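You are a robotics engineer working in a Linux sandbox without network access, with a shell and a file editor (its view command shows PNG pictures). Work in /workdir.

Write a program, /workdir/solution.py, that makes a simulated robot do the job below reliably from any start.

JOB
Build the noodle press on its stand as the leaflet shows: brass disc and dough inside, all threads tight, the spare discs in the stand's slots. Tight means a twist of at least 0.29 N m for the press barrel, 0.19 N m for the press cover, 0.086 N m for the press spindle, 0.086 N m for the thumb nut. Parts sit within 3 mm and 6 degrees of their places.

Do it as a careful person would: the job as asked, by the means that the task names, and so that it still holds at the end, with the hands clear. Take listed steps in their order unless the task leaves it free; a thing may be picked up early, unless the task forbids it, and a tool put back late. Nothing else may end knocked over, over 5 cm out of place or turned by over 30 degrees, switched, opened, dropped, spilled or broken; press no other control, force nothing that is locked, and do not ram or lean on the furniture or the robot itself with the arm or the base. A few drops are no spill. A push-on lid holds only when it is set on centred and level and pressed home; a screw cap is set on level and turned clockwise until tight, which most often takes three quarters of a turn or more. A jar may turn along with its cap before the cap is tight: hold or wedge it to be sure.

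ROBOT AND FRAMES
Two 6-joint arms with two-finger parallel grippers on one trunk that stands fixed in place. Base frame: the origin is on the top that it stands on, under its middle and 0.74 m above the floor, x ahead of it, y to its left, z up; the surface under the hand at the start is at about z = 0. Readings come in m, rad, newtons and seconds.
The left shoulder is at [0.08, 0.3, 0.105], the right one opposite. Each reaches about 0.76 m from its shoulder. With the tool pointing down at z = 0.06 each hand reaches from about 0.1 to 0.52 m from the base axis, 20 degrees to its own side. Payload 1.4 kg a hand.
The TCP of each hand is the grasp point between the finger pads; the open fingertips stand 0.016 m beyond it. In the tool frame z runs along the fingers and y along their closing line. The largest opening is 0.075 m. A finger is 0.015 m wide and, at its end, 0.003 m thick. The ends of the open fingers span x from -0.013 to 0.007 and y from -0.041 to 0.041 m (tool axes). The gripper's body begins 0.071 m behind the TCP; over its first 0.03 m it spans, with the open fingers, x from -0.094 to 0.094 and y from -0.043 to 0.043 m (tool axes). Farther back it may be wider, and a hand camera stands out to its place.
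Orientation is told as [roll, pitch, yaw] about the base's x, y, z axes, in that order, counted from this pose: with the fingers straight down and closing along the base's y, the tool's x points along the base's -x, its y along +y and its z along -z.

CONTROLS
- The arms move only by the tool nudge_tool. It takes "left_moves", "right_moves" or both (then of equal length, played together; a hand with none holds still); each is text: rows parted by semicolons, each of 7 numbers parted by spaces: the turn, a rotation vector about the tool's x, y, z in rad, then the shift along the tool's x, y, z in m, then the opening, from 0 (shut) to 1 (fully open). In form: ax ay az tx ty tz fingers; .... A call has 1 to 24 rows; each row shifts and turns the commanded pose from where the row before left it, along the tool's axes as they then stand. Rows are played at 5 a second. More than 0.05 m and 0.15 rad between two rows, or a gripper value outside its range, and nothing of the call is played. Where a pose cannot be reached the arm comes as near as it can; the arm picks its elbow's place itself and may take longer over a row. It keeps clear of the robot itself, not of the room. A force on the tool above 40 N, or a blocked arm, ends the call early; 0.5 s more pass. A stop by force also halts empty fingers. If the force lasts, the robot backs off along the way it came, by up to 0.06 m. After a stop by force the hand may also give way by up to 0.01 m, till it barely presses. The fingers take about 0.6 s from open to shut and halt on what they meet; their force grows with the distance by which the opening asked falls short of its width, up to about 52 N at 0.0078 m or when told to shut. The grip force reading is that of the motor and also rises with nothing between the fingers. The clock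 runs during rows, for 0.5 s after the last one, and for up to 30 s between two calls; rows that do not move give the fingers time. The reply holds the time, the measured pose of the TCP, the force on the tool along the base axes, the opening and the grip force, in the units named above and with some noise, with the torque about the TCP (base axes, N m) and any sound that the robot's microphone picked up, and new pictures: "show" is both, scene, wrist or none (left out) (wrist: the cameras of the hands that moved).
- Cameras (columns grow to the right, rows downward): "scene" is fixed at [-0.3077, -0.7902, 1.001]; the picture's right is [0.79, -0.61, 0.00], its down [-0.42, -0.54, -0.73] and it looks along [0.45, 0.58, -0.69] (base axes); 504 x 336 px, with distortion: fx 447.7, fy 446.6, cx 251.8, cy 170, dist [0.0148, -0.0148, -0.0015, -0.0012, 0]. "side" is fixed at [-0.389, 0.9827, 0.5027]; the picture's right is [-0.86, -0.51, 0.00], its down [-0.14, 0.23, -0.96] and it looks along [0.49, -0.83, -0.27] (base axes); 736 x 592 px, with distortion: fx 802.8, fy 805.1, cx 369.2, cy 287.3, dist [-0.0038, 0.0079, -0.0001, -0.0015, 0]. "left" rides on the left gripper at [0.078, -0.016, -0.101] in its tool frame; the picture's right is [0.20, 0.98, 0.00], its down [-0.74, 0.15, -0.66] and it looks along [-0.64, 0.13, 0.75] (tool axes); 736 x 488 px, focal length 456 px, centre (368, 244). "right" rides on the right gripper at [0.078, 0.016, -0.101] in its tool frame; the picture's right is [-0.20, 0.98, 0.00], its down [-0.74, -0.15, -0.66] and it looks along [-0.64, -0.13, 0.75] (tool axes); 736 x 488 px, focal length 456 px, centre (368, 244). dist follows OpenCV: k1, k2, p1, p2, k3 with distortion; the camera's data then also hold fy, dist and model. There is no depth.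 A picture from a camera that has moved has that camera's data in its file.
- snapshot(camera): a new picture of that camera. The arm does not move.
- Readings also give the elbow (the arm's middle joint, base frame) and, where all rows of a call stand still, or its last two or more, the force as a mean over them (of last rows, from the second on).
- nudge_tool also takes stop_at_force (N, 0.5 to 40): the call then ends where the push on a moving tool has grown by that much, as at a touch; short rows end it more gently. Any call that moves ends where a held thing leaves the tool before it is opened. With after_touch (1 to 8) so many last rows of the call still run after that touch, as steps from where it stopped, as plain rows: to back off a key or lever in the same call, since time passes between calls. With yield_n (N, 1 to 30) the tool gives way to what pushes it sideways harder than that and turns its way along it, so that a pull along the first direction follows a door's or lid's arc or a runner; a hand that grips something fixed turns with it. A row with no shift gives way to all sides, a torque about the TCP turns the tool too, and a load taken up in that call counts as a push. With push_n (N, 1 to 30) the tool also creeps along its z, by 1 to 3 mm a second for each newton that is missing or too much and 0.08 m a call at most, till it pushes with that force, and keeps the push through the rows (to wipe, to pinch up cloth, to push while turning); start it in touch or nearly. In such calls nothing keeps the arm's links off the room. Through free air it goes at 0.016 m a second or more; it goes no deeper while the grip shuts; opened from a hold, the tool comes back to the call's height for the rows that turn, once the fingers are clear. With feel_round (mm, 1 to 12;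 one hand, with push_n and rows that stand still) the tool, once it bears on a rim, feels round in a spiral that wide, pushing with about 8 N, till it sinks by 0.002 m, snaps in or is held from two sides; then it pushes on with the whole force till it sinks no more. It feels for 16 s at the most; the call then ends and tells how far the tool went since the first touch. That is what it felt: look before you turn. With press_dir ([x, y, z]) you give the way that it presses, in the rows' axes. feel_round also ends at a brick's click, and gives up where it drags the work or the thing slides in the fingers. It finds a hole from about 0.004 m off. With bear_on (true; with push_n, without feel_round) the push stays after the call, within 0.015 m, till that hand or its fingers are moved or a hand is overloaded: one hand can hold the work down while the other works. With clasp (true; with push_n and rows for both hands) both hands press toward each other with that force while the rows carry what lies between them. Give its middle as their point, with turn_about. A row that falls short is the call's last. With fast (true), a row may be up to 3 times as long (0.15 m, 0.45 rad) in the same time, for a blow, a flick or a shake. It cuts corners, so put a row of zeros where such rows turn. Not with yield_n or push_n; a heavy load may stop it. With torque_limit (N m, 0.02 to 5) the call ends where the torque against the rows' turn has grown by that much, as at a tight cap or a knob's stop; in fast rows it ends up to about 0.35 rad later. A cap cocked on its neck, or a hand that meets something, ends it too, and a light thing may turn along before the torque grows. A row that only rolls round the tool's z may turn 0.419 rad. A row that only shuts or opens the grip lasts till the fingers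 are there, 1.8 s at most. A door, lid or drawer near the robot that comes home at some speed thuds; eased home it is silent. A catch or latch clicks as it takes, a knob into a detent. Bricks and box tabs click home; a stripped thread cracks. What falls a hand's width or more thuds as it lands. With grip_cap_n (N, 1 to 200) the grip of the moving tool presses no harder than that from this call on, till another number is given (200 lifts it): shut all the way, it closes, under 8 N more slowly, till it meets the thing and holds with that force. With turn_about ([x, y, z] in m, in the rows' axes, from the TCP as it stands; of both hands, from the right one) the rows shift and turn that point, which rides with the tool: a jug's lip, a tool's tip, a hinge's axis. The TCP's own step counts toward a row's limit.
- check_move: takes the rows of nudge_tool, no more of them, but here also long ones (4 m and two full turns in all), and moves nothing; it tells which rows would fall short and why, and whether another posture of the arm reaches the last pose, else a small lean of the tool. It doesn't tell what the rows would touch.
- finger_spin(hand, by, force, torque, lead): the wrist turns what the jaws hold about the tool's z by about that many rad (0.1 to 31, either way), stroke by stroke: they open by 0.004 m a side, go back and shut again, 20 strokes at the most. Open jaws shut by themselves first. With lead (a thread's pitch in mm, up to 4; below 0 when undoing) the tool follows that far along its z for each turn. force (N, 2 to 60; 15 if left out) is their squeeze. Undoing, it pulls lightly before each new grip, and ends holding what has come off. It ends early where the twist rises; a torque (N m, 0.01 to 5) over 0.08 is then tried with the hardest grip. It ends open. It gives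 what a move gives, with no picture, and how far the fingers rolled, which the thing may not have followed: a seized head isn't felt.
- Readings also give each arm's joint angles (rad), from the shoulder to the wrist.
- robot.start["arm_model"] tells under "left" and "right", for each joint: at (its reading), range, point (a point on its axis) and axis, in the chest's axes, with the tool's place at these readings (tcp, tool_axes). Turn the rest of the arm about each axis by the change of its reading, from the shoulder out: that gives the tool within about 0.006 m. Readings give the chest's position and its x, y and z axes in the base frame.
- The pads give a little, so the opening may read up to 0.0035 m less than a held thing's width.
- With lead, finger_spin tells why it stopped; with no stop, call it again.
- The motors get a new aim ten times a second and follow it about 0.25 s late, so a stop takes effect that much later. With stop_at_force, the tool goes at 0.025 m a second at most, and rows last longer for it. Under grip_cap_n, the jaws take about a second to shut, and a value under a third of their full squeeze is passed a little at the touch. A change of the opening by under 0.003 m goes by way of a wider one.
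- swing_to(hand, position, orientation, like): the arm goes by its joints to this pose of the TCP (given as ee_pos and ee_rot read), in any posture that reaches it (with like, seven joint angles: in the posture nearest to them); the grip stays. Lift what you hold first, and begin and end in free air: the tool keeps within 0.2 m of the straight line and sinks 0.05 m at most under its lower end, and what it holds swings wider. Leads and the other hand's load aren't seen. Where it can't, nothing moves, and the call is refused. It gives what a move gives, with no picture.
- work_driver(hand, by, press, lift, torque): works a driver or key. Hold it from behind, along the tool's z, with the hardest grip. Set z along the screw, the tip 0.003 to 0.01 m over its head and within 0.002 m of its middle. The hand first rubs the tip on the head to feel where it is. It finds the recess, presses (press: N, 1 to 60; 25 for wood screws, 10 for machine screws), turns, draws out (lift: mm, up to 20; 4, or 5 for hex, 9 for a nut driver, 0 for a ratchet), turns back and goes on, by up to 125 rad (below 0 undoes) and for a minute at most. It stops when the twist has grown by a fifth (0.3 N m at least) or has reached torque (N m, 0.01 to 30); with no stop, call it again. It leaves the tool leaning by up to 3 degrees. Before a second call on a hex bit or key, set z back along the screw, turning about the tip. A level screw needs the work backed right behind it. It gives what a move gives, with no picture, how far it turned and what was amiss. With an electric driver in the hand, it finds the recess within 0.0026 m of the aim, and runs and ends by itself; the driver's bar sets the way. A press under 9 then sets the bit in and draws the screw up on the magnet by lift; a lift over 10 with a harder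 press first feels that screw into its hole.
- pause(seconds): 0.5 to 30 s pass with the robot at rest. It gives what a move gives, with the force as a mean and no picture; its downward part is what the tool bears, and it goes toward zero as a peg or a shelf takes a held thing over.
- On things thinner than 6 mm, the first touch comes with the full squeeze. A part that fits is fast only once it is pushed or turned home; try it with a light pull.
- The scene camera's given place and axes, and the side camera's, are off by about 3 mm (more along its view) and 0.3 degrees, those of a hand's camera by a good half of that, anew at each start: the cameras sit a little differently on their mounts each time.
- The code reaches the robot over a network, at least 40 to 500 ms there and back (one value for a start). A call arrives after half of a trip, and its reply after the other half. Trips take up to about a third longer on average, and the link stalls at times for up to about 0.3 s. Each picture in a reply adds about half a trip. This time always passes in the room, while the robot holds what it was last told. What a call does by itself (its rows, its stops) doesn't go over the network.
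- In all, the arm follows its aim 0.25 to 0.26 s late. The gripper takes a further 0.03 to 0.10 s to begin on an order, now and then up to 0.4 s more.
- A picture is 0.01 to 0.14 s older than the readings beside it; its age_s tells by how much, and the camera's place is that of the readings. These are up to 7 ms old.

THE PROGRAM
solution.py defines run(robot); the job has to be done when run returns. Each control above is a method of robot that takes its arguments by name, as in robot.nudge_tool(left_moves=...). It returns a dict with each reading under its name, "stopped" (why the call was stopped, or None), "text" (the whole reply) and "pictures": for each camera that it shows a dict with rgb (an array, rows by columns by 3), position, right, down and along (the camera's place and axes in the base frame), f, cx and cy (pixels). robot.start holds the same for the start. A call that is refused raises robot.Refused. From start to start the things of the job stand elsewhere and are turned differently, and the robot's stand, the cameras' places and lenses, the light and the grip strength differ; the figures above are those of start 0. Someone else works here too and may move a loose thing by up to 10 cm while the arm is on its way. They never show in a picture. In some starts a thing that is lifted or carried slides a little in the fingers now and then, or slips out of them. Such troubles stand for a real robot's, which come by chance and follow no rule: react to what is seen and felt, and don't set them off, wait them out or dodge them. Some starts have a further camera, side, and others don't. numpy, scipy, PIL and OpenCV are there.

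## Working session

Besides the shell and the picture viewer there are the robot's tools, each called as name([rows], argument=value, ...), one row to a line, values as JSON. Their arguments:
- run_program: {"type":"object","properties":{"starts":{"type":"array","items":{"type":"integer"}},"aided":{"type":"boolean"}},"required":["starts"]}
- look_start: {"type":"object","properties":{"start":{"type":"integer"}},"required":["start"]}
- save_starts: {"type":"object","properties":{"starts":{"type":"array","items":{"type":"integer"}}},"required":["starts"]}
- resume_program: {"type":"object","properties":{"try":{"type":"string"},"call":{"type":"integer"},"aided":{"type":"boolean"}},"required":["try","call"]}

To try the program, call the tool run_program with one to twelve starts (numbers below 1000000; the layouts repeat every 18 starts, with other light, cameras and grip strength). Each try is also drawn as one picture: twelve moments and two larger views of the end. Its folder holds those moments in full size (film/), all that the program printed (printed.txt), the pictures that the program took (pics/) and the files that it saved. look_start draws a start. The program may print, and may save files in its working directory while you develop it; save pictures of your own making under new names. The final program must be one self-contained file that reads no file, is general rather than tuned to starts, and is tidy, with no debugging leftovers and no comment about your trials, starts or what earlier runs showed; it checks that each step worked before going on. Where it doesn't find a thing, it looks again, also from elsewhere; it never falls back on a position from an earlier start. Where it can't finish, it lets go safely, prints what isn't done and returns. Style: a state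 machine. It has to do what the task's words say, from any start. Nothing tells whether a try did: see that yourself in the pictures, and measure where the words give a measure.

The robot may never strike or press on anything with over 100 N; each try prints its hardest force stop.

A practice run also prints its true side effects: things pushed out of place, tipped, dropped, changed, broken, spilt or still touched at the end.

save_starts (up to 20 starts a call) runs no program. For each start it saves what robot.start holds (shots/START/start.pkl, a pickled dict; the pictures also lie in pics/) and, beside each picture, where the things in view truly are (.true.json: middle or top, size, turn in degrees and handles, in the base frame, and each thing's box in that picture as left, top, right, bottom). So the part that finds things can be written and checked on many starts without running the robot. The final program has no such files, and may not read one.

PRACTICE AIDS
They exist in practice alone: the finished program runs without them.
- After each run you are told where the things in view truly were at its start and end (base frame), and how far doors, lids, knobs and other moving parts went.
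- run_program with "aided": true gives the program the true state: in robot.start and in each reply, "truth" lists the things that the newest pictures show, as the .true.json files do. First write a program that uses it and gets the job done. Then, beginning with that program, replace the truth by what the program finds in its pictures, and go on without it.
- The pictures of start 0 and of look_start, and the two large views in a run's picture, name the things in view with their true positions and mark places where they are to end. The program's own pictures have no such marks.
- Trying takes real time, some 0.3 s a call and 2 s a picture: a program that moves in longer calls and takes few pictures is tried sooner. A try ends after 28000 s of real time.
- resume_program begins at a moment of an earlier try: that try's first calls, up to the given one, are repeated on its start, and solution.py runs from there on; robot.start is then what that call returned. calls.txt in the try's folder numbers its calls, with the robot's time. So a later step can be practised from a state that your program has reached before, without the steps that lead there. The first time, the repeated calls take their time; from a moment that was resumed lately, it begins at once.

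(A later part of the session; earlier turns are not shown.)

View /workdir/v/a.png

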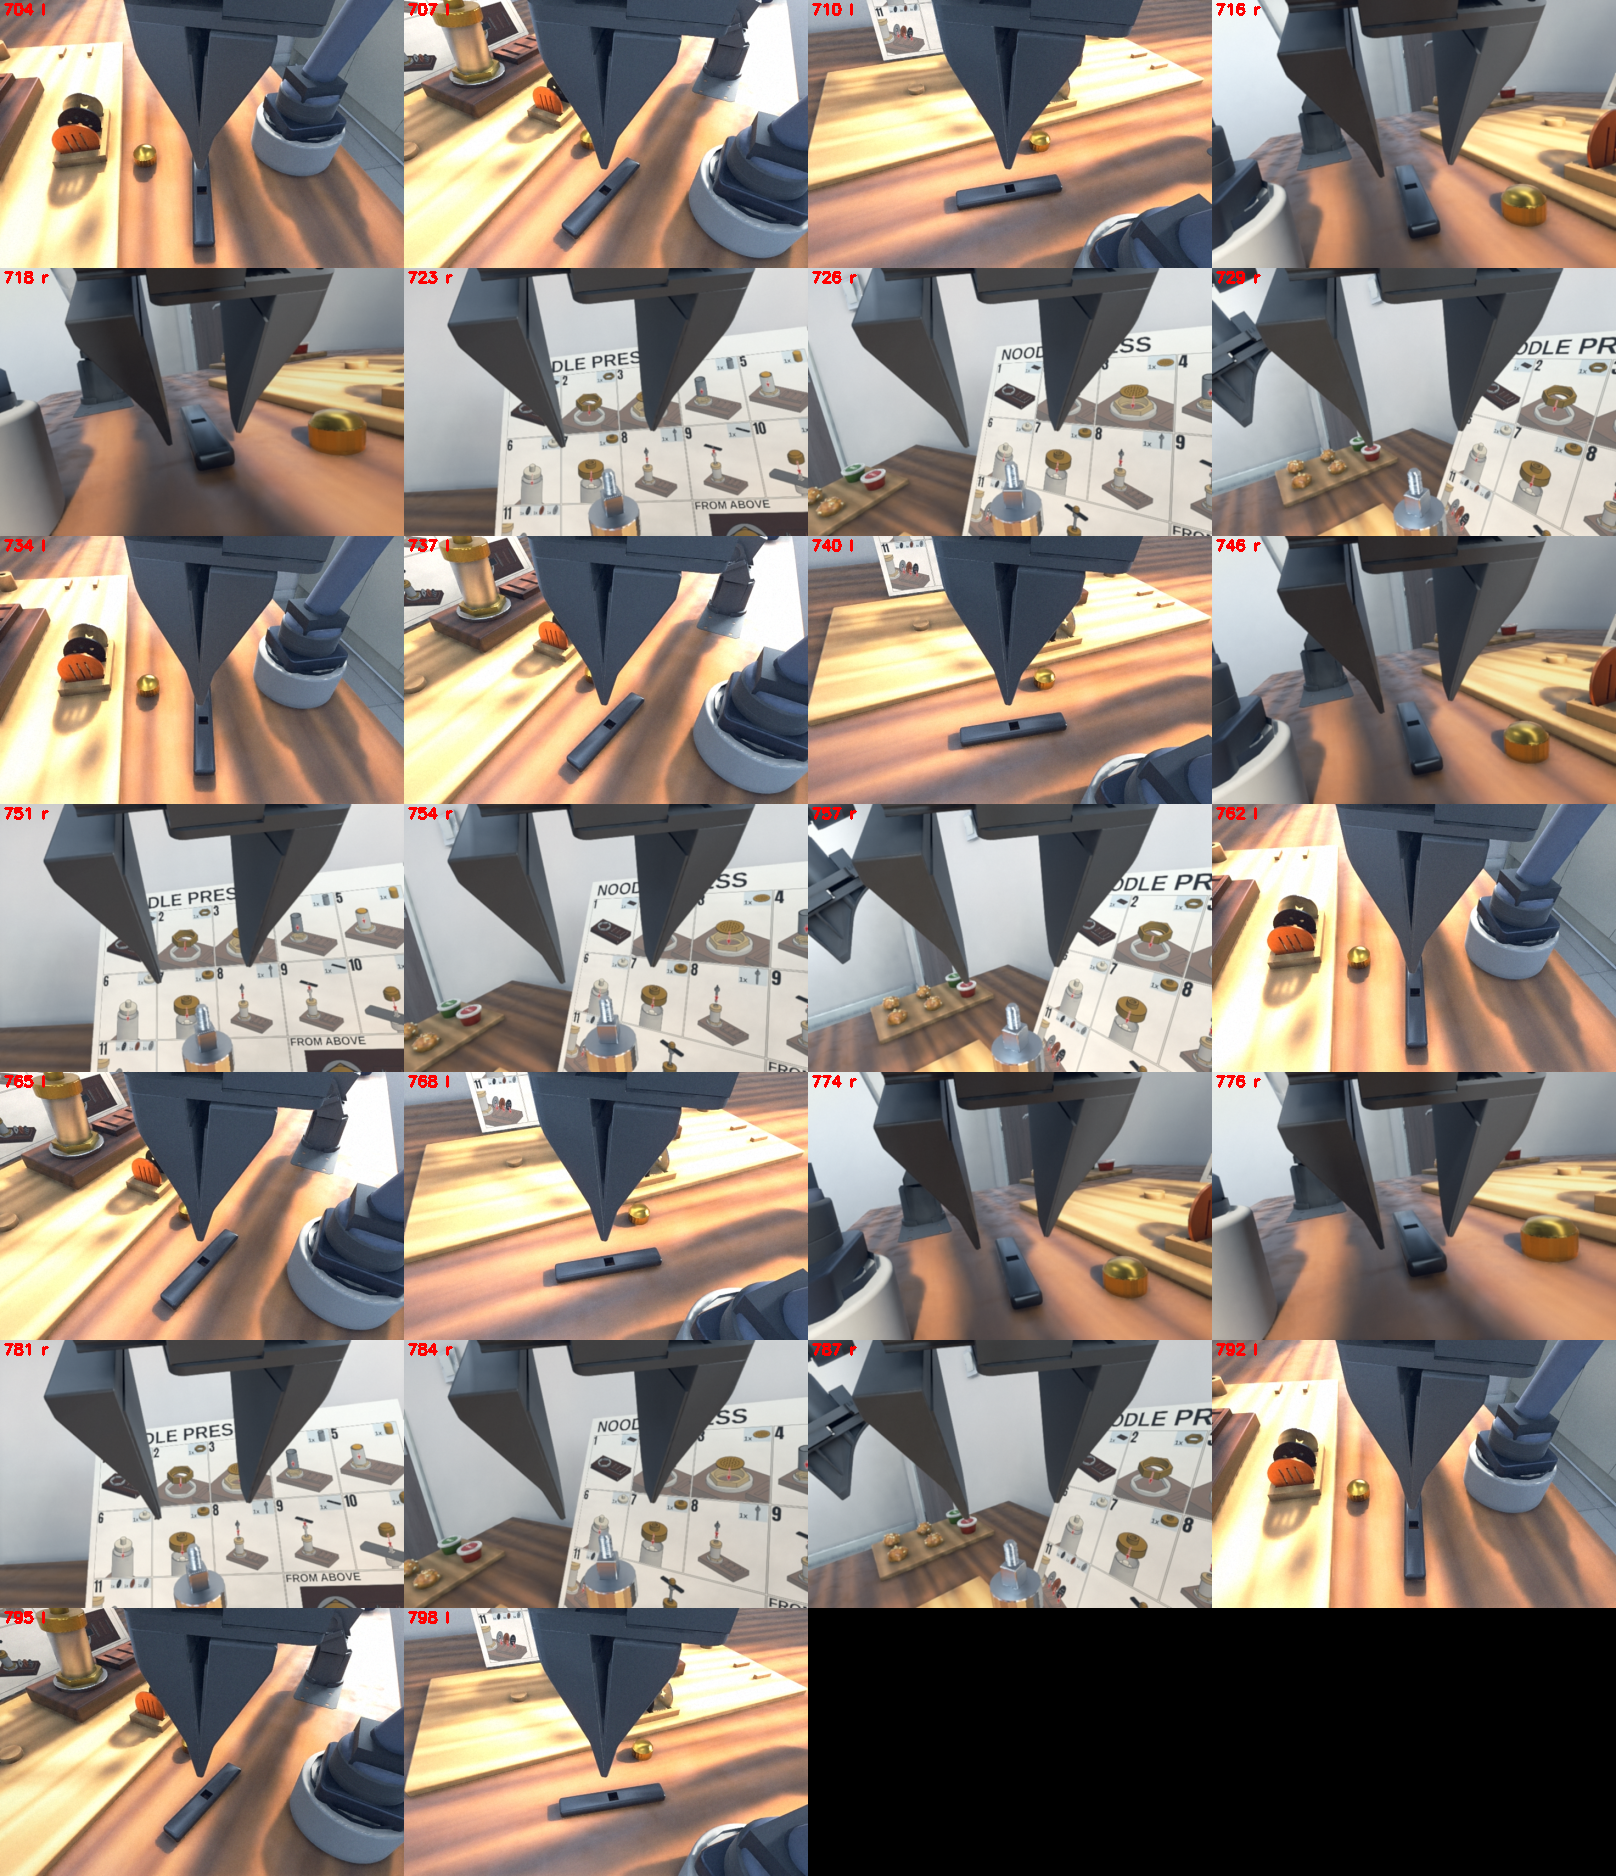

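```bash
cd /workdir; ls; cat src/65_eyes.py
```

```text
__pycache__
build.py
dev
dm.py
mk.sh
mont.py
pics
runs
sent.pkl
shots
solution.py
src
src_old
src_old10
src_old2
src_old3
src_old4
src_old5
src_old6
src_old7
src_old8
src_old9
start0
tools_truth.py
v
# Reach, bearing, height, pitch and yaw of the poses from which each hand sees all of its side.
SURVEY = [(0.22, -35, 0.165, 0, 0), (0.2, -60, 0.165, 0, 0), (0.33, -45, 0.17, 25, 0),
          (0.33, -65, 0.15, 5, 60), (0.36, -70, 0.16, 10, 0), (0.22, -30, 0.165, 0, -50),
          (0.16, -15, 0.16, 0, 0), (0.22, 20, 0.165, 0, -50), (0.22, 45, 0.165, 0, -100),
          (0.35, -10, 0.17, 15, -60), (0.3, 0, 0.155, 0, 0), (0.22, -5, 0.165, 0, 50)]
GROUND = [tile for tile in grid(0.56, TILE) + [0.04, 0.04, 0]
          if tile[0] > 0 and abs(tile[1]) < 0.55
          and min(norm((tile - shoulder(hand))[:2]) for hand in SIDE) < 0.53]
SURELY, LIKELY, PERHAPS = 0.36, 0.25, 0.2  # how well the pictures show a part that is sought


class Eyes:
    """What both hands' cameras tell about the room, the hands themselves and their loads."""

    def __init__(self, room, arms):
        self.room, self.arms, self.thorough = room, arms, False

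    def loads(self):
        return [(KINDS[arm.load].pinched, arm.tool @ arm.held) for arm in self.arms if arm.load]

    def besides(self, things):
        """All else, which may hide these things."""
        return self.loads() + [other for other in self.room.things()
                               if not any(other[1] is place for _, place in things)]

    def aligned(self, view, things, doubt, pivot):
        """The view with its camera placed by these things, and the doubt that remains."""
        fit = trace([view], Group(things), np.eye(4), doubt, pivot, self.besides(things))
        dbg("  aligned", fit.score, fit.count, twist_between(np.eye(4), fit.place, pivot) / U)
        view = copy(view)
        view.camera = inv(fit.place) @ view.camera
        return view, inv(fit.information + inv(doubt))

    def from_parent(self, view, step):
        entry = step.entry(self.room)
        view, doubt = self.aligned(view, self.room.press([step.name]), spread(2, 0.25), entry)
        play = spread([1, 1, 0.3], 0.05)
        return self.aligned(view, [step.bearer(self.room)], doubt + play, entry)

    def look(self, arm):
        """Takes a picture, and learns from the board and the press where the hand truly is."""
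        view, things = arm.look(), [(BOARD, self.room.board)] + self.room.press()
        doubt, pivot = arm.calibration.doubt(arm.angles, arm.lean), arm.tool[:3, 3]
        others, landmarks, view.blockers = self.besides(things), Group(things), [arm.other.body()]
        if np.sqrt(np.trace(doubt[3:, 3:])) > 0.7 * DEG:
            fit = search([view], landmarks, np.eye(4), 0.6 * doubt, pivot, others, 6, 6000)
        else:
            fit = trace([view], landmarks, np.eye(4), 2 * doubt, pivot, others)
        dbg("cal", arm.hand, fit.score, fit.count, twist_between(arm.tool, inv(fit.place) @ arm.tool) / U)
        if fit.score > 0.36 and fit.count > 60:
            arm.calibration.learn(arm.angles, arm.lean, inv(fit.place) @ arm.tool, fit.information)
        view.camera = arm.tool @ arm.mount
        return view

    def survey(self):
        """Pictures of all the ground in reach."""
        views = []
        for arm in self.arms:
            arm.other.park()
            arm.opening, taken = 0, []
            for where in SURVEY:
                if arm.travel_to_best([arm.polar(*where)], [0]):
                    taken.append((self.look(arm), arm.angles, arm.lean))
            for view, angles, lean in taken:
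                view.camera = arm.calibration.tool(angles, lean) @ arm.mount
                views.append(view)
        leaflet, rate = find_leaflet(views, self.room.board)
        dbg("leaflet", rate, (inv(self.room.board) @ leaflet)[:3, 3])
        if rate > 0.15:
            self.room.leaflets = [leaflet]
        return views

    def look_around(self, spot, distances=(0.27, 0.3, 0.33), floor=0.11):
        """Pictures of a spot from three sides."""
        arm = min(self.arms, key=lambda arm: norm(spot - shoulder(arm.hand)))
        arm.other.park()
        arm.opening = 0
        return [self.look(arm) for yaws in ((-80, -60, -40), (-15, 0, 15), (40, 60, 80))
                if arm.view_from(spot, distances, (-8, 0, 8, 16, 25), yaws, slant=27, floor=floor)]

    def find(self, name, views, tiles):
        """Seeks a part in these pictures: at first only on bare ground and in its common attitudes.
        Tells how well they show it, and its pose."""
        known, attitudes = self.room.things([name])[2:], all_attitudes(name)
        if not self.thorough:
            known += [(FIXTURES, self.room.board), (STAND, self.room.stand)]
            attitudes = ATTITUDES[name]
        found = sighting([view.without(known) for view in views], self.room, name, tiles, attitudes)
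        dbg("find", name, found[0], found[1] is not None and (apply(found[1], KINDS[name].middle) / MM, tilt(found[1]) / DEG))
        tell(name)
        return found

    def seek(self, name, views, tiles, least=0.0):
        """The same, with a closer look if the pictures leave a doubt."""
        rate, place = self.find(name, views, tiles)
        if least < rate < SURELY:
            spot = apply(place, KINDS[name].middle)
            return self.find(name, self.look_around(spot) + views, tiles)
        return rate, place

    def seek_lost(self):
        """Looks for each lost part where it last was, and then everywhere."""
        room, found = self.room, dict.fromkeys(self.room.lost, (0, None))
        for name, last in list(room.lost.items()):
            if last is not None:
                spot = apply(last, KINDS[name].middle) * [1, 1, 0]
                views = self.look_around(spot + room.ground(spot[None]) * Z)
                found[name] = self.seek(name, views, spot + grid(1.5 * TILE, TILE), PERHAPS)
                if found[name][0] > SURELY:
                    room.put(name, found[name][1])
        views = self.survey() if room.lost else []
        for name in list(room.lost):
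            rate, place = max(found[name], self.seek(name, views, GROUND), key=lambda pair: pair[0])
            if rate > LIKELY:
                room.put(name, place)
        self.thorough = True

    def refit(self, name, view, shift_mm, turn_deg):
        """Measures a part anew from near by; it counts as lost if it isn't there."""
        room, place, middle = self.room, self.room.places[name], self.room.middle(name)
        firm = 0.2 if norm(lean_of(place)) < 2 * DEG else 1
        doubt = spread(shift_mm * np.array([1, 1, firm]), turn_deg * np.array([firm, firm, 1]))
        fit = search([view], KINDS[name].shape, place, doubt, middle, room.things([name]))
        dbg("refit", name, fit.score, fit.count, twist_between(place, fit.place, middle) / U)
        show("refit", [view], [(KINDS[name].shape, fit.place)])
        if fit.count > 30 and fit.score < 0.3:
            room.lose(name)
            raise Setback("the %s isn't where it was" % name)
        end_on = abs(unit(middle - view.eye) @ fit.place[:3, 2]) > np.cos(14 * DEG)
        if not end_on and other_way_up([view], name, fit.place, room.things([name])) > 0.035:
            room.put(name, room.lowered(KINDS[name], fit.place @ KINDS[name].over))
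            raise Setback("the %s lies the other way up" % name)
        room.put(name, fit.place)

    def see_load(self, arm, view):
        """Sees whether a part has slid between the fingers, and tells how well it shows."""
        shape, guess, pad = KINDS[arm.load].pinched, arm.tool @ arm.held, apply(arm.tool, PAD)
        still = Fit([view], shape, guess, spread(0.7, 0.25), (5, 3, 2), self.room.things(), pad)
        slid = search([view], shape, guess, spread([2, 0.2, 2], [0.2, 3, 0.2], arm.tool), pad,
                      self.room.things())
        fit = slid if slid.merit > still.merit + 0.08 else still
        dbg("in hand", fit.score, fit.count, twist_between(arm.held, inv(arm.tool) @ fit.place, PAD) / U, "gain", slid.merit - still.merit, "width", arm.width / MM)
        show("held", [view], [(shape, fit.place)])
        arm.held = inv(arm.tool) @ fit.place
        return fit.score

    def track_stand(self, views):
        """Sees whether the stand has slid on the board."""
        room, centre, board = self.room, self.room.stand[:3, 3], [(BOARD, self.room.board)]
        slide, others = spread([3, 3, 0.5], [0.15, 0.15, 1.5]), self.besides(board)
        views = [self.aligned(view, room.press(), slide, centre)[0] for view in views]
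        still = Fit(views, Group(board), np.eye(4), spread(0.3, 0.15), (4, 2), others, centre)
        slid = search(views, Group(board), np.eye(4), slide, centre, others)
        move = twist_between(slid.place, np.eye(4), centre) * [1, 1, 0, 0, 0, 1]
        dbg("stand", still.merit, slid.merit, slid.count, move / U, "was", (inv(room.board) @ room.stand)[:2, 3] / MM)
        tell("press stand")
        if slid.merit > max(still.merit + 0.1, 0.3):
            room.move_stand(twisted(np.eye(4), move, centre))

    def sight(self, step, shape, guess, doubt, views):
        """Where these pictures show a part on or over the press, each measured from the part's
        parent, and how well they show it."""
        room, mouth = self.room, step.entry(self.room)
        fits, twists, weights, trusts = [], [], [], []
        for view in views:
            view, camera = self.from_parent(view, step)
            fit = search([view], shape, guess, doubt + camera, mouth, room.things([step.name]))
            twist, depth = twist_between(guess, fit.place, mouth), np.r_[mouth - view.eye, 0, 0, 0]
            fits.append(fit)
            twists.append(twist)
            weights.append(inv(camera + inv(fit.information + inv(3 * doubt)) + spread(0.3, 0.7)
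                               + np.outer(depth, depth) * 0.02 ** 2))
            trusts.append(np.clip(fit.score - 0.27 - twist @ inv(doubt + camera) @ twist / 300,
                                  0.001, 0.15))
            dbg("  sight", fit.score, fit.count, twist / U, trusts[-1])
            show("sight", [view], [(shape, fit.place), step.bearer(room)])
        weights = [weight * trust / max(trusts) for weight, trust in zip(weights, trusts)]
        twist = np.linalg.solve(inv(4 * doubt) + sum(weights), sum(map(np.dot, weights, twists)))
        dbg("sighted", twist / U)
        return (twisted(guess, twist, mouth),
                np.average([fit.merit for fit in fits], 0, [fit.count + 1 for fit in fits]))

    def locate(self, step, guess, views):
        """The same for a part that has been let go. A thread keeps it on its parent's axis."""
        if not step.thread:
            return self.sight(step, step.kind.shape, guess, spread([1.2, 1.2, 2], 0.8), views)
        views = [self.from_parent(view, step)[0] for view in views]
        fits = [Fit(views, step.kind.shape, guess, spread([0.3, 0.3, 3], 0.03), (4, 2),
                    self.room.things([step.name]), start=shifted(guess, rise * MM * Z))
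                for rise in range(-6, 7, 2)]
        fit = max(fits, key=lambda fit: fit.merit)
        return fit.place, fit.merit

    def seated(self, step, views, seat):
        """Whether a part sits in its place."""
        if step.name in INNER:
            return self.inside(step, [self.from_parent(view, step)[0] for view in views], seat)
        place, merit = self.locate(step, seat, views)
        miss = twist_between(seat, place, apply(seat, step.kind.middle))
        dbg("seated", merit, miss / U)
        return merit > 0.24 and norm(miss[:3]) < 3.5 * MM and norm(miss[3:]) < 6 * DEG

    def inside(self, step, views, seat):
        """Whether the brass disc shows its holes, the dough hides them, or the piston lies on the
        dough, with nothing sticking out of the barrel."""
        room, shape, others = self.room, step.kind.shape, self.room.things([step.name])
        brass = seat if step.name == BRASS else room.places[BRASS]
        holes = holes_in_place(views[0], apply(brass, 2 * MM * Z))
        if step.name == BRASS:
            return holes >= 27
        rises = np.linspace(10 * MM - 2 * step.kind.middle[2], 0, 5) + step.mouth - step.seat
        sunk, *proud = (Fit(views, shape, place, spread(1.5, 1.5), (6, 4, 2), others).merit
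                        for place in shifted(seat, np.outer([0, *rises], Z)))
        barrel = Fit(views, *step.bearer(room), spread(0.5, 0.3), (3, 2),
                     room.things([step.name, BARREL]))
        dbg("proud", np.array(proud), "sunk", sunk, "barrel", barrel.merit)
        shown = holes < 20 if step.name == DOUGH else sunk > 0.2
        return shown and max(proud) < 0.42 and barrel.merit > 0.25

    def square_views(self, arm, top):
        return [self.look(arm) for yaws in ((-45, -35, -25), (-10, 0, 10), (25, 35, 45))
                if arm.view_from(top, (0.12, 0.14, 0.17, 0.2), (20, 27, 35, 45), yaws, slant=21)]

    def see_square(self, arm):
        """Measures which way the spindle's square points."""
        place = self.room.places[SPINDLE]
        top = apply(place, SQUARE.high * Z)
        rest = [(Shape(*(prism for prism in KINDS[SPINDLE].shape.prisms if prism is not SQUARE)),
                 place)]
        views = [self.aligned(view, rest, spread(2, 0.2), top)[0]
                 for view in self.square_views(arm, top)]
        keep("square", views, place)
        fits = [Fit(views, Shape(SQUARE), turned, spread(0.1, [0.01, 0.01, 1.5]), (2,), rest, top)
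                for turned in place @ about(Z, np.arange(0, 90, 3) * DEG)]
        fit = max(fits, key=lambda fit: fit.merit)
        dbg("square", wrap(heading(fit.place[:3, 0]), np.pi / 2) / DEG, fit.merit, (100 * np.array([f.merit for f in fits])).astype(int))
        show("square", views, [(Shape(SQUARE), fit.place)] + rest, 0.02)
        tell(SPINDLE)
        if fit.merit < 0.15:
            raise Setback("the spindle's square isn't in sight")
        self.room.put(SPINDLE, pose(place[:3, 3]) @ about(Z, heading(fit.place[:3, 0])))
```

```bash
cd /workdir; cat src/68_plan.py
```

```text
# ---------------------------------------------------------------------------------------------
# The leaflet's steps, and the choice of grips for them
# ---------------------------------------------------------------------------------------------

class Thread(NamedTuple):
    """A thread's lead and the squeeze in N that runs it in. It is tightened in steps of notch
    degrees, bearing down with press newtons, until the torque reads so many N m."""
    lead: float
    squeeze: float
    notch: float
    press: float
    torque: float


class Step:
    """A part goes onto its parent, or onto the stand.

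    Heights in mm over the parent's foot: where the part ends, where it starts to go in, and where
    the fingers let it go.
    """

    def __init__(self, name, parent, seat, mouth, let_go=None, thread=None):
        self.name, self.parent, self.thread, self.kind = name, parent, thread, KINDS[name]
        self.seat, self.mouth = seat * MM, mouth * MM
        self.let_go = self.seat if let_go is None else let_go * MM
        self.depth = self.mouth - self.let_go
        self.tolerance = 0.28 * self.depth + MM

    def base(self, room):
        """The part's pose at height zero."""
        if self.name in SPARES:
            return shifted(room.stand @ SLOTS[self.name], -self.seat * Z)
        return room.places[self.parent] if self.parent else room.stand

    def bearer(self, room):
        return room.thing(self.parent) if self.parent else (STAND, room.stand)

    def entry(self, room):
        return self.base(room)[:3, 3] + self.mouth * Z

    def targets(self, room, height):
        """The part's poses at this height. The handle mustn't bar the way to the slots."""
        base = shifted(self.base(room), height * Z)
        if self.name != HANDLE:
            return base[None]
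        places = base @ about(Z, np.array([0, np.pi / 2]))
        bearings = heading((inv(room.stand) @ places)[:, :3, 0])
        return places[np.abs(wrap(bearings - 66 * DEG, np.pi)) > 28 * DEG]


STEPS = [
    Step(RING, None, 0, 6.4),
    Step(BRASS, RING, 3.5, 17.5, let_go=19.5),
    Step(BARREL, RING, 5.3, 16, let_go=10.3, thread=Thread(2 * MM, 14, 2, 8, 0.58)),
    Step(DOUGH, BARREL, 0, 85, let_go=57),
    Step(PISTON, BARREL, 56, 85, let_go=66),
    Step(COVER, BARREL, 73, 85, let_go=78, thread=Thread(2 * MM, 12, 2, 6, 0.53)),
    Step(SPINDLE, COVER, 4.5, 25.7, let_go=22, thread=Thread(4 * MM, 18, 1.5, 5, 0.35)),
    Step(HANDLE, SPINDLE, 83, 103),
    Step(NUT, SPINDLE, 93, 103, let_go=98, thread=Thread(1 * MM, 18, 1.5, 5, 0.35)),
    *[Step(name, None, 23, 34) for name in SPARES]]

RELAY_COST = 2.5  # what it is worth to save setting a part down and taking it anew


def stand_off(tools):
    return shifted(tools @ pose(-0.035 * Z), 0.015 * Z)


class Planner:
    """Finds the cheapest way to bring a step's part to its place: by one grip or, with the part
    set down in between, by several. Costs are arrays by arm, grip and the part's symmetry."""

    def __init__(self, room, arms, step):
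        self.room, self.arms, self.step, self.kind = room, arms, step, step.kind
        self.grip_costs = np.array([grip.cost for grip in self.kind.grips])
        self.onward = self.table(self.giving).min(-1)
        self.relays, self.relay_costs = [], []

    def table(self, cost):
        return np.array([[cost(arm, tools, grip)
                          for tools, grip in zip(self.kind.tools, self.kind.grips)]
                         for arm in self.arms])

    def dislike(self, arm, tools, opening):
        return arm.dislike(tools, opening, [self.step.name], [arm.other.solve(arm.other.parked)])

    def giving(self, arm, tools, grip):
        step, opening = self.step, grip.width + 6 * MM
        low, high = (step.targets(self.room, height)[:, None] @ tools
                     for height in (step.let_go + 2 * MM, step.mouth + 0.02))
        sight_line = unit((step.entry(self.room) - shoulder(arm.other.hand)) * [1, 1, 0])
        return (self.dislike(arm, low, opening) + 0.5 * self.dislike(arm, high, opening)
                + 5 * np.maximum(low[..., :3, 2] @ sight_line - 0.3, 0)).reshape(-1)

    def taking(self, place, arm, tools, grip):
        return (self.dislike(arm, place @ tools, grip.opening)
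                + 0.5 * self.dislike(arm, stand_off(place @ tools), grip.opening))

    def free_spots(self, rounds):
        """Clear and level places to set a part down: near each arm, farther out, and between."""
        spots = np.array([tile + shift for tile in GROUND for shift in grid(0.03, 0.02)])
        heights = self.room.ground(spots[:, None] + grid(0.035, 0.035))
        spots = spots + heights[:, 4:5] * Z
        clearance = np.min([shape.distance(apply(inv(place), spots + 0.045 * Z))
                            for shape, place in self.room.obstacles([self.step.name])[1:-1]
                            + [(FIXTURES, self.room.board)]], 0)
        worth = (np.minimum(clearance, 0.08) - 10 * np.ptp(heights, 1)
                 - np.maximum(np.abs(spots[:, 1]) - 0.42, 0) - np.maximum(0.13 - spots[:, 0], 0))
        left, right = (norm((spots - shoulder(hand))[:, :2], axis=1) for hand in SIDE)
        between, chosen = np.maximum(np.maximum(left, right) - 0.37, 0), []
        for astray in [left - 0.27, right - 0.27, left - 0.37, right - 0.37] + [between] * rounds:
            chosen.append(spots[(worth - 0.5 * np.abs(astray)).argmax()] * [1, 1, 0])
            worth -= 2 * np.maximum(0.05 - norm((spots - chosen[-1])[:, :2], axis=1), 0)
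        return np.array(chosen)

    def rests(self, overturned):
        """The poses in which the part can be set down."""
        room, name, kind = self.room, self.step.name, self.kind
        if kind.shape is DISC:
            return room.board @ np.array([LAID_OUT[name]] + (PEDESTALS if name in SPARES else []))
        lying = 90 + np.arctan2(1.25 * MM, kind.middle[2]) / DEG
        attitudes = tipped([0], 1) + (tipped([lying], 8) if overturned else [])
        if len(kind.symmetries) < 24:
            attitudes += list(about(Z, np.arange(20, 180, 20) * DEG))
        if name == SPINDLE:
            attitudes = ATTITUDES[SPINDLE][::3]
        spots = self.free_spots(1 if overturned else 6)
        places = np.vstack([room.resting(kind, attitude, spots) for attitude in attitudes])
        return places[np.ptp(room.ground(apply(places, 1.2 * kind.corners)), 1) == 0]

    def plan_relays(self, overturned):
        if len(self.relays):
            return
        self.relays = self.rests(overturned)
        taking = self.table(partial(self.taking, self.relays[:, None])).min(-1)
        for _ in range(2):
            rest = (self.grip_costs + self.onward)[..., None]
            self.relay_costs = RELAY_COST + (taking + rest).min((0, 1))
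            self.onward = np.minimum(self.onward, (taking + self.relay_costs).min(-1))

    def overturned(self, place):
        return (place @ self.kind.symmetries)[:, 2, 2].max() < 0.5

    def grasp(self):
        """The arm, the grip and the tool's pose in the part's frame to take the part with."""
        place = self.room.places[self.step.name]
        taking = self.table(partial(self.taking, place)) + self.grip_costs[:, None]
        for _ in range(40):
            direct = (taking + self.onward[..., None]).min()
            if not direct < taking.min() + self.onward.min() + RELAY_COST:
                self.plan_relays(self.overturned(place))
            total = taking + np.minimum(self.onward, 99)[..., None]
            if total.min() == np.inf:
                break
            best = np.unravel_index(total.argmin(), total.shape)
            arm, grip = self.arms[best[0]], self.kind.grips[best[1]]
            tool = self.kind.tools[best[1:]]
            inward = unit((shoulder(arm.hand) - place[:3, 3]) * [1, 1, 0])
            nearer = shifted(place @ tool, 6 * MM * inward)
            corners = arm.calibration.angles(np.array([stand_off(nearer), nearer]))
            dbg("grasp", arm.hand, "grip", best[1], "pitch", tilt(place @ tool @ about(X, np.pi)) / DEG, "total", total.min(), "take", taking[best], "min", taking.min(), self.onward.min(), "relays", len(self.relays))
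            arm.other.park()
            if not arm.guarded(arm.paced([arm.aim, arm.solve(arm.parked), *corners])):
                return arm, grip, tool
            taking[best] = np.inf
        self.room.lose(self.step.name)
        raise Setback("no hand can take the %s" % self.step.name)

    def relay(self, arm, grip):
        """The cost and the pose of the best place to set the held part down."""
        self.plan_relays(self.overturned(arm.tool @ arm.held))
        tools = self.kind.symmetries @ inv(arm.held)
        costs = (self.taking(shifted(self.relays[:, None], 3 * MM * Z), arm, tools, grip)
                 + np.minimum(self.relay_costs, 99)[:, None])
        relay, turn = np.unravel_index(costs.argmin(), costs.shape)
        return costs.min(), self.relays[relay] @ self.kind.symmetries[turn]

    def delivery(self, arm, grip):
        """Whether the held part can go straight to its place, and its pose there or at a relay."""
        tools = self.kind.symmetries @ inv(arm.held)
        targets = self.step.targets(self.room, self.step.let_go)[:, None] @ self.kind.symmetries
        costs = self.giving(arm, tools, grip)
        if not costs.min() < self.onward.min() + RELAY_COST:
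            cost, relay = self.relay(arm, grip)
            dbg("delivery", costs.min(), "relayed", cost)
            if cost < costs.min():
                return False, relay
        if costs.min() == np.inf:
            raise Setback("no place to bring the %s to" % self.step.name)
        if self.step.thread:
            turned = [self.giving(arm, about(Z, -angle * DEG) @ tools, grip)
                      for angle in (30, 60, 90)]
            costs = costs + np.minimum(turned, 4).sum(0)
        return True, targets.reshape(-1, 4, 4)[costs.argmin()]

    def stroke(self):
        """The arm, the tool's pose in the part's frame and the angle of a stroke that turns it."""
        step, choices = self.step, []
        ends = pose([self.room.places[step.name][:3, 3] + 8 * MM * Z,
                     step.base(self.room)[:3, 3] + step.seat * Z])
        for arm in self.arms:
            for grip in self.kind.grips:
                tools = about(Z, np.arange(0, -360, -10) * DEG) @ grip.tool
                worst = costs = self.dislike(arm, ends[:, None] @ tools, grip.opening).max(0)
                for tens in range(1, 17):
                    worst = np.maximum(worst, np.roll(costs, -tens))
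                    choices.append((grip.cost + worst.min() + 20 / tens, arm, tools[worst.argmin()],
                                    tens * 10 * DEG))
        cost, *choice = min(choices, key=lambda choice: choice[0])
        dbg("stroke", cost, choice[0].hand, "pitch", np.arccos(-choice[1][2, 2]) / DEG, choice[2] / DEG)
        if cost == np.inf:
            raise Setback("no hand can turn the %s" % step.name)
        return choice
```

```bash
cd /workdir; cat src/70_job.py
```

```text
# ---------------------------------------------------------------------------------------------
# The state machine. Each state is a method that returns the next one.
# ---------------------------------------------------------------------------------------------

MOST_SETBACKS, MOST_STATES = 8, 70  # for one step of the leaflet
MOST_RUBS = 10
AHEAD = [(-30, -15, 0, 15, 30)]
BOTH_SIDES = [(-50, -40, -30, -20), (20, 30, 40, 50)]


class Job:
    def __init__(self, robot):
        self.robot, self.troubles = robot, (Setback, robot.Refused, np.linalg.LinAlgError)
        self.arms = [Worker(robot, hand) for hand in SIDE]
        self.arms[0].other, self.arms[1].other = self.arms[::-1]
        self.room = self.eyes = self.step = self.planner = None
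        self.arm = self.grip = self.target = self.stance = self.sweep = None
        self.placed = False  # whether the step's part has been let go at its place
        self.setbacks = self.states = self.turns = self.stalls = 0

    def run(self, state):
        while state:
            self.states += 1
            if self.setbacks > MOST_SETBACKS or self.states > MOST_STATES:
                state = self.finish
            mark(self, state)
            try:
                state = state()
            except self.troubles as setback:
                print("Setback in %s: %s" % (state.__name__, setback))
                dbg("SETBACK", setback)
                self.setbacks += 1
                state = self.recover

    def wake(self):
        """Raises the hands, and finds their cameras' mounts and the board."""
        start = self.robot.start["pictures"]
        for arm in self.arms:
            arm.lift(0.015)
            arm.move(arm.polar(0.25, 5 * self.setbacks, 0.2, 25), step_mm=20)
            arm.regain_command()
            arm.find_mount([start[arm.hand], arm.picture()])
        fixed = [name for name in start if name not in SIDE]
        board, rate = find_board([View(self.robot.snapshot(camera=name)["pictures"][name])
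                                  for name in fixed])
        dbg("board", board[:2, 3], rate)
        if rate < 0.1:
            raise Setback("the board isn't in sight")
        self.room = self.arms[0].room = self.arms[1].room = Room(board)
        self.eyes = Eyes(self.room, self.arms)
        return self.choose_step

    def choose_step(self):
        self.step = next((step for step in STEPS if step.name not in self.room.mounted), None)
        self.setbacks, self.states, self.placed = 0, 0, False
        return self.find if self.step else self.finish

    def find(self):
        if self.step.name == HANDLE:
            self.eyes.see_square(self.arm)
        if self.step.name in self.room.lost:
            self.eyes.seek_lost()
        if self.step.name in self.room.lost:
            raise Setback("the %s isn't in sight" % self.step.name)
        return self.pick

    def pick(self):
        room, name, kind = self.room, self.step.name, self.step.kind
        self.planner, self.placed, self.turns = Planner(room, self.arms, self.step), False, 0
        self.arm, self.grip, tool = self.planner.grasp()
        arm = self.arm
        arm.opening, arm.grip_cap = self.grip.opening, kind.squeeze
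        arm.travel(stand_off(room.places[name] @ tool))
        self.eyes.refit(name, self.eyes.look(arm), 2.5, 1.5)
        for _ in range(3):
            arm.move(shifted(room.places[name] @ tool, 10 * MM * Z))
            self.eyes.refit(name, self.eyes.look(arm), 1.5, 1)
            arm.creep(room.places[name] @ tool)
            if norm((arm.tool - room.places[name] @ tool)[:3, 3] / [3, 3, 1.7]) < MM:
                break
        if name == DOUGH:
            arm.pinch(kind.squeeze, self.grip)
        else:
            arm.shut(kind.squeeze)
        dbg("width", arm.width / MM, arm.reply[arm.hand + "_grasp_force"])
        if not self.grip.fits(arm.width):
            room.lose(name)
            raise Setback("the fingers missed the %s" % name)
        helds = inv(arm.tool) @ room.places.pop(name) @ kind.symmetries
        arm.load = name
        arm.held = self.grip.centred(helds[np.trace(helds @ self.grip.tool, 0, 1, 2).argmax()])
        arm.lift(0.045 if name == SPINDLE else 0.03)
        if self.eyes.see_load(arm, self.eyes.look(arm)) < 0.25 and name in SPARES:
            self.lose_load()
            raise Setback("the %s isn't between the fingers" % name)
        return self.carry

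    def carry(self):
        direct, self.target = self.planner.delivery(self.arm, self.grip)
        if not direct:
            return self.regrip
        self.arm.travel(shifted(self.target, (self.step.depth + 0.02) * Z) @ inv(self.arm.held))
        return self.aim

    def regrip(self):
        """Puts the part on the ground, to be taken anew."""
        self.set_down(self.target)
        self.eyes.refit(self.step.name, self.eyes.look(self.arm), 2.5, 2)
        return self.pick

    def give_up_grip(self):
        """Looks for a place to set down a part that this grip hasn't got into its place."""
        cost, self.target = self.planner.relay(self.arm, self.grip)
        return self.regrip if cost < np.inf else self.carry

    def aim(self):
        """Holds the part over its place, and sees from three sides how far it is off."""
        arm, step, room = self.arm, self.step, self.room
        self.eyes.see_load(arm, self.eyes.look(arm))
        goal = self.target @ inv(arm.held)
        arm.move(shifted(goal, (step.depth + 8 * MM) * Z), step_mm=4)
        turns = np.outer([0, -0.8, -1.6] if step.thread else [0], Z)
        views = self.watch(turn_about(step.entry(room), turns) @ goal, BOTH_SIDES)
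        on_stand = inv(room.stand) @ self.target
        self.eyes.track_stand(views)
        views.append(self.eyes.look(arm))
        self.eyes.see_load(arm, views[-1])
        guess, doubt = arm.tool @ arm.held, spread(1.6, self.grip.play)
        keep("aim", views, guess)
        seen, _ = self.eyes.sight(step, step.kind.pinched, guess, doubt, views)
        self.target = guess @ inv(seen) @ room.stand @ on_stand
        return self.insert

    def insert(self):
        """Lowers the part into its place. Where it lands on the rim, it is rubbed in lightly."""
        arm, step = self.arm, self.step
        goal = self.target @ inv(arm.held)
        for tolerance in np.arange(0.7, 1.5, 0.1) * MM:
            arm.move(shifted(goal, (step.depth + 11 * MM) * Z), step_mm=5)
            arm.creep(shifted(goal, max(step.depth + MM, 0) * Z))
            tell(step.name, step.parent)
            if step.depth > 0 or norm((arm.tool @ arm.held - self.target)[:2, 3]) < tolerance:
                break
        rubs = 0
        while step.depth > 0 and arm.lower(goal) > step.tolerance:
            if rubs == MOST_RUBS:
                raise Setback("the %s doesn't go in" % step.name)
            goal, rubs = arm.rub(goal, self.target[:3, 3], rubs), rubs + 1
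            tell(step.name, step.parent)
        tell(step.name, step.parent)
        self.target = goal @ arm.held
        if step.thread:
            return self.start_thread
        self.let_go()
        return self.check

    def start_thread(self):
        """Gives the part its first turn before the fingers let it go."""
        arm, centre = self.arm, self.target[:3, 3]
        turns = np.arange(1, 10) * 10 * DEG
        clear = arm.dislike(turn_about(centre, np.outer(-turns, Z)) @ arm.tool) < 6
        angle = 10 * DEG * np.cumprod(clear).sum()
        arm.send(arm.commands(arm.arc(arm.aimed, centre, angle)), torque_limit=0.2)
        dbg("first turn", angle / DEG, (arm.tool @ arm.held - self.target)[:3, 3] / MM, arm.torque)
        tell(self.step.name)
        self.let_go()
        return self.take_stance

    def take_stance(self):
        """Brings the hand that can turn the part best to the start of its stroke."""
        self.gauge()
        arm, self.stance, self.sweep = self.planner.stroke()
        if arm is not self.arm:
            self.arm.park()
        self.arm, self.stalls, start = arm, 0, self.stroke_pose(0)
        above = arm.calibration.tool(arm.raised(arm.solve(start), 0.035, 0.05))
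        turns = np.outer(np.linspace(0, -self.sweep, 6), Z)
        self.watch([above, *turn_about(self.step.entry(self.room), turns) @ start], AHEAD)
        arm.opening = self.grip.opening
        arm.travel(above)
        self.eyes.look(arm)
        return self.screw

    def screw(self):
        """Runs the thread in by a few strokes."""
        arm, step, thread = self.arm, self.step, self.step.thread
        centre = step.entry(self.room)
        arm.move(self.stroke_pose(0))
        self.eyes.look(arm)
        for last in (False, False, True):
            self.grip_part(thread.squeeze)
            forth = arm.arc(self.stroke_pose(0), centre, self.sweep, 1.5 * MM)
            snug = arm.send(arm.commands(forth), torque_limit=min(0.1, thread.torque / 4))
            turned = -twist_between(self.stroke_pose(0), arm.aimed)[5]
            self.turns += turned / (2 * np.pi)
            self.stalls = self.stalls + 1 if snug else 0
            dbg("stroke", self.turns, snug, turned / DEG, "T", arm.torque, "w", arm.width / MM)
            tell(step.name, "press stand")
            arm.release(self.grip.opening)
            self.room.put(step.name, shifted(self.room.places[step.name],
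                                             -thread.lead * turned / (2 * np.pi) * Z))
            height = self.gauge() if snug or last else None
            back = arm.arc(self.stroke_pose(turned), centre, -turned, step=0.28)
            arm.send(arm.commands(back), fast=True)
            if snug:
                break
        if self.stalls >= 3 or self.overdue or (snug and height < step.seat + 2 * MM):
            return self.tighten
        return self.screw

    def tighten(self):
        """Twists the part by small steps with a firm grip, bearing down to hold the stand."""
        arm, thread, centre = self.arm, self.step.thread, self.step.entry(self.room)
        start = 0.3 * self.sweep
        arm.follow(arm.arc(self.stroke_pose(0), centre, start))
        self.grip_part(45)
        for count in range(1, 21):
            turned = start + count * thread.notch * DEG
            arm.send(arm.commands([arm.solve(self.stroke_pose(turned))], press=thread.press))
            dbg("twist", count * thread.notch, arm.torque, arm.reply[arm.hand + "_wrist_force"], -twist_between(self.stroke_pose(start), arm.tool)[5] / DEG)
            tell(self.step.name, "press stand", RING, SPINDLE, COVER)
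            tight = arm.torque > thread.torque
            if tight:
                break
        arm.release(self.grip.opening)
        if not tight and not self.overdue:
            arm.follow(arm.arc(self.stroke_pose(turned), centre, -turned))
            return self.screw
        arm.lift(0.035)
        return self.check if tight else self.start_over

    def start_over(self):
        """A part that turns without getting tight is set on anew, the barrel the other way up."""
        self.placed = False
        if self.step.name == BARREL:
            self.room.put(BARREL, self.room.places[BARREL] @ self.step.kind.over)
        raise Setback("the %s doesn't take its thread" % self.step.name)

    def check(self):
        """Looks whether the part sits in its place."""
        room, step, arm = self.room, self.step, self.arm
        if step.name in (DOUGH, PISTON):
            arm.opening = FULL_OPENING
            arm.view_from(step.entry(room), (0.17, 0.19, 0.22), range(35, 75, 5), (-15, 0, 15), 40)
        views = [self.eyes.look(arm), self.eyes.look(arm.other)]
        seat = self.seat(step.seat)
        keep("check", views, seat)
        if not self.eyes.seated(step, views, seat):
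            raise Setback("the %s doesn't sit in its place" % step.name)
        room.put(step.name, seat)
        room.mounted.append(step.name)
        return self.choose_step

    def tamp(self):
        """Rubs a part that has caught on the rim down with the shut fingertips."""
        arm, step = self.arm, self.step
        tool = pose(step.entry(self.room), (self.target @ inv(arm.held))[:3, :3]) @ pose(-0.015 * Z)
        arm.shut(10)
        arm.travel(shifted(tool, (2 * step.kind.middle[2] + 0.01) * Z))
        arm.lower(shifted(tool, -0.011 * Z))
        arm.lift(0.045)
        arm.release(FULL_OPENING)
        return self.check

    def take_back(self):
        """Sees what has become of a part that didn't come to sit in its place."""
        room, step = self.room, self.step
        views = [self.eyes.look(arm) for arm in self.arms]
        place, merit = max((self.eyes.locate(step, shifted(self.target, rise * MM * Z), views)
                            for rise in (0, 7, 14, 21)), key=lambda found: found[1])
        if merit > 0.27 and step.name not in INNER:
            room.put(step.name, place)
        else:
            room.lose(step.name)
        return self.find

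    def recover(self):
        """Gets the hands clear after a setback and takes up the step again."""
        arm = self.arm
        if not arm:
            return self.find if self.room else self.wake
        if arm.load and arm.emptied:
            self.lose_load()
        if not arm.load:
            arm.release(max(arm.opening, arm.width + 12 * MM))
        if arm.gaps(arm.aim, loaded=True).min() < 10 * MM:
            arm.lift(0.04)
        if not self.placed:
            with suppress(Setback):
                arm.other.park()
            if not arm.load:
                return self.find
            return self.carry if self.setbacks % 3 else self.give_up_grip
        self.watch([arm.aimed], AHEAD)
        if self.step.thread:
            return self.take_stance
        return self.tamp if self.step.name in INNER and self.setbacks % 3 else self.take_back

    def finish(self):
        if self.arm and self.arm.load:
            with suppress(*self.troubles):
                self.arm.lift(0.04)
                self.set_down(self.planner.relay(self.arm, self.grip)[1])
        for arm in self.arms if self.room else []:
            with suppress(*self.troubles):
                if not arm.load:
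                    arm.release(max(arm.opening, arm.width + 12 * MM))
                arm.park()
        mounted = self.room.mounted if self.room else []
        missing = [step.name for step in STEPS if step.name not in mounted]
        print("Not done: " + ", ".join(missing) if missing else "The press is built.")

    # What the states share

    @property
    def overdue(self):
        return self.turns > (self.step.let_go - self.step.seat) / self.step.thread.lead + 1.5

    def watch(self, tools, sides):
        """Pictures of the step's place from the other hand, which keeps clear of these poses."""
        arm, point = self.arm, self.step.entry(self.room)
        arm.other.opening = FULL_OPENING
        postures = [arm.aim, *arm.calibration.angles(np.array(tools))]
        views = [self.eyes.look(arm.other) for yaws in sides
                 if arm.other.view_from(point, (0.25, 0.28, 0.32, 0.37), (15, 25, 35, 45), yaws,
                                        beside=postures)]
        if not views:
            arm.other.park()
        return views

    def set_down(self, place):
        arm = self.arm
        arm.travel(stand_off(place @ inv(arm.held)))
        self.eyes.see_load(arm, self.eyes.look(arm))
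        goal = place @ inv(arm.held)
        arm.move(shifted(goal, 12 * MM * Z))
        arm.creep(shifted(goal, 6 * MM * Z))
        arm.lower(goal)
        if arm.load in LOOSE:
            place = self.room.levelled(self.step.kind, place)
        self.room.put(arm.load, place)
        arm.release(self.grip.opening)
        arm.move(shifted(goal, 12 * MM * Z), stand_off(goal))

    def seat(self, height):
        """The part's pose at this height, turned the way it was brought."""
        seats = self.step.targets(self.room, height)
        return seats[np.abs(seats[:, :3, 0] @ self.target[:3, 0]).argmax()]

    def let_go(self):
        self.room.put(self.step.name, self.seat(self.step.let_go))
        self.placed = True
        self.arm.release(self.arm.width + 10 * MM)
        self.arm.lift(0.035)

    def lose_load(self):
        """Takes note that the fingers are empty. The part may have gone into its place."""
        step, arm = self.step, self.arm
        place, arm.load = arm.tool @ arm.held, None
        self.placed = norm(place[:3, 3] - step.entry(self.room)) < 0.035
        self.room.put(step.name, self.seat(step.let_go) if self.placed else place)
        if not self.placed:
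            self.room.lose(step.name)

    def grip_part(self, squeeze):
        self.arm.shut(squeeze)
        if not self.grip.fits(self.arm.width):
            raise Setback("the fingers missed the %s" % self.step.name)

    def stroke_pose(self, turned):
        return pose(self.room.places[self.step.name][:3, 3]) @ about(Z, -turned) @ self.stance

    def gauge(self):
        """Measures how high a threaded part stands on its parent."""
        room, step = self.room, self.step
        views = [self.eyes.look(self.arm), self.eyes.look(self.arm.other)]
        base = step.base(room)
        keep("gauge", views, base)
        place, merit = self.eyes.locate(step, room.places[step.name], views)
        if merit < 0.12:
            self.placed = False
            room.lose(step.name)
            raise Setback("the %s isn't on its thread" % step.name)
        height = (place - base)[2, 3]
        dbg("gauge", height / MM, merit)
        room.put(step.name, shifted(base, max(height, step.seat) * Z))
        return height
```

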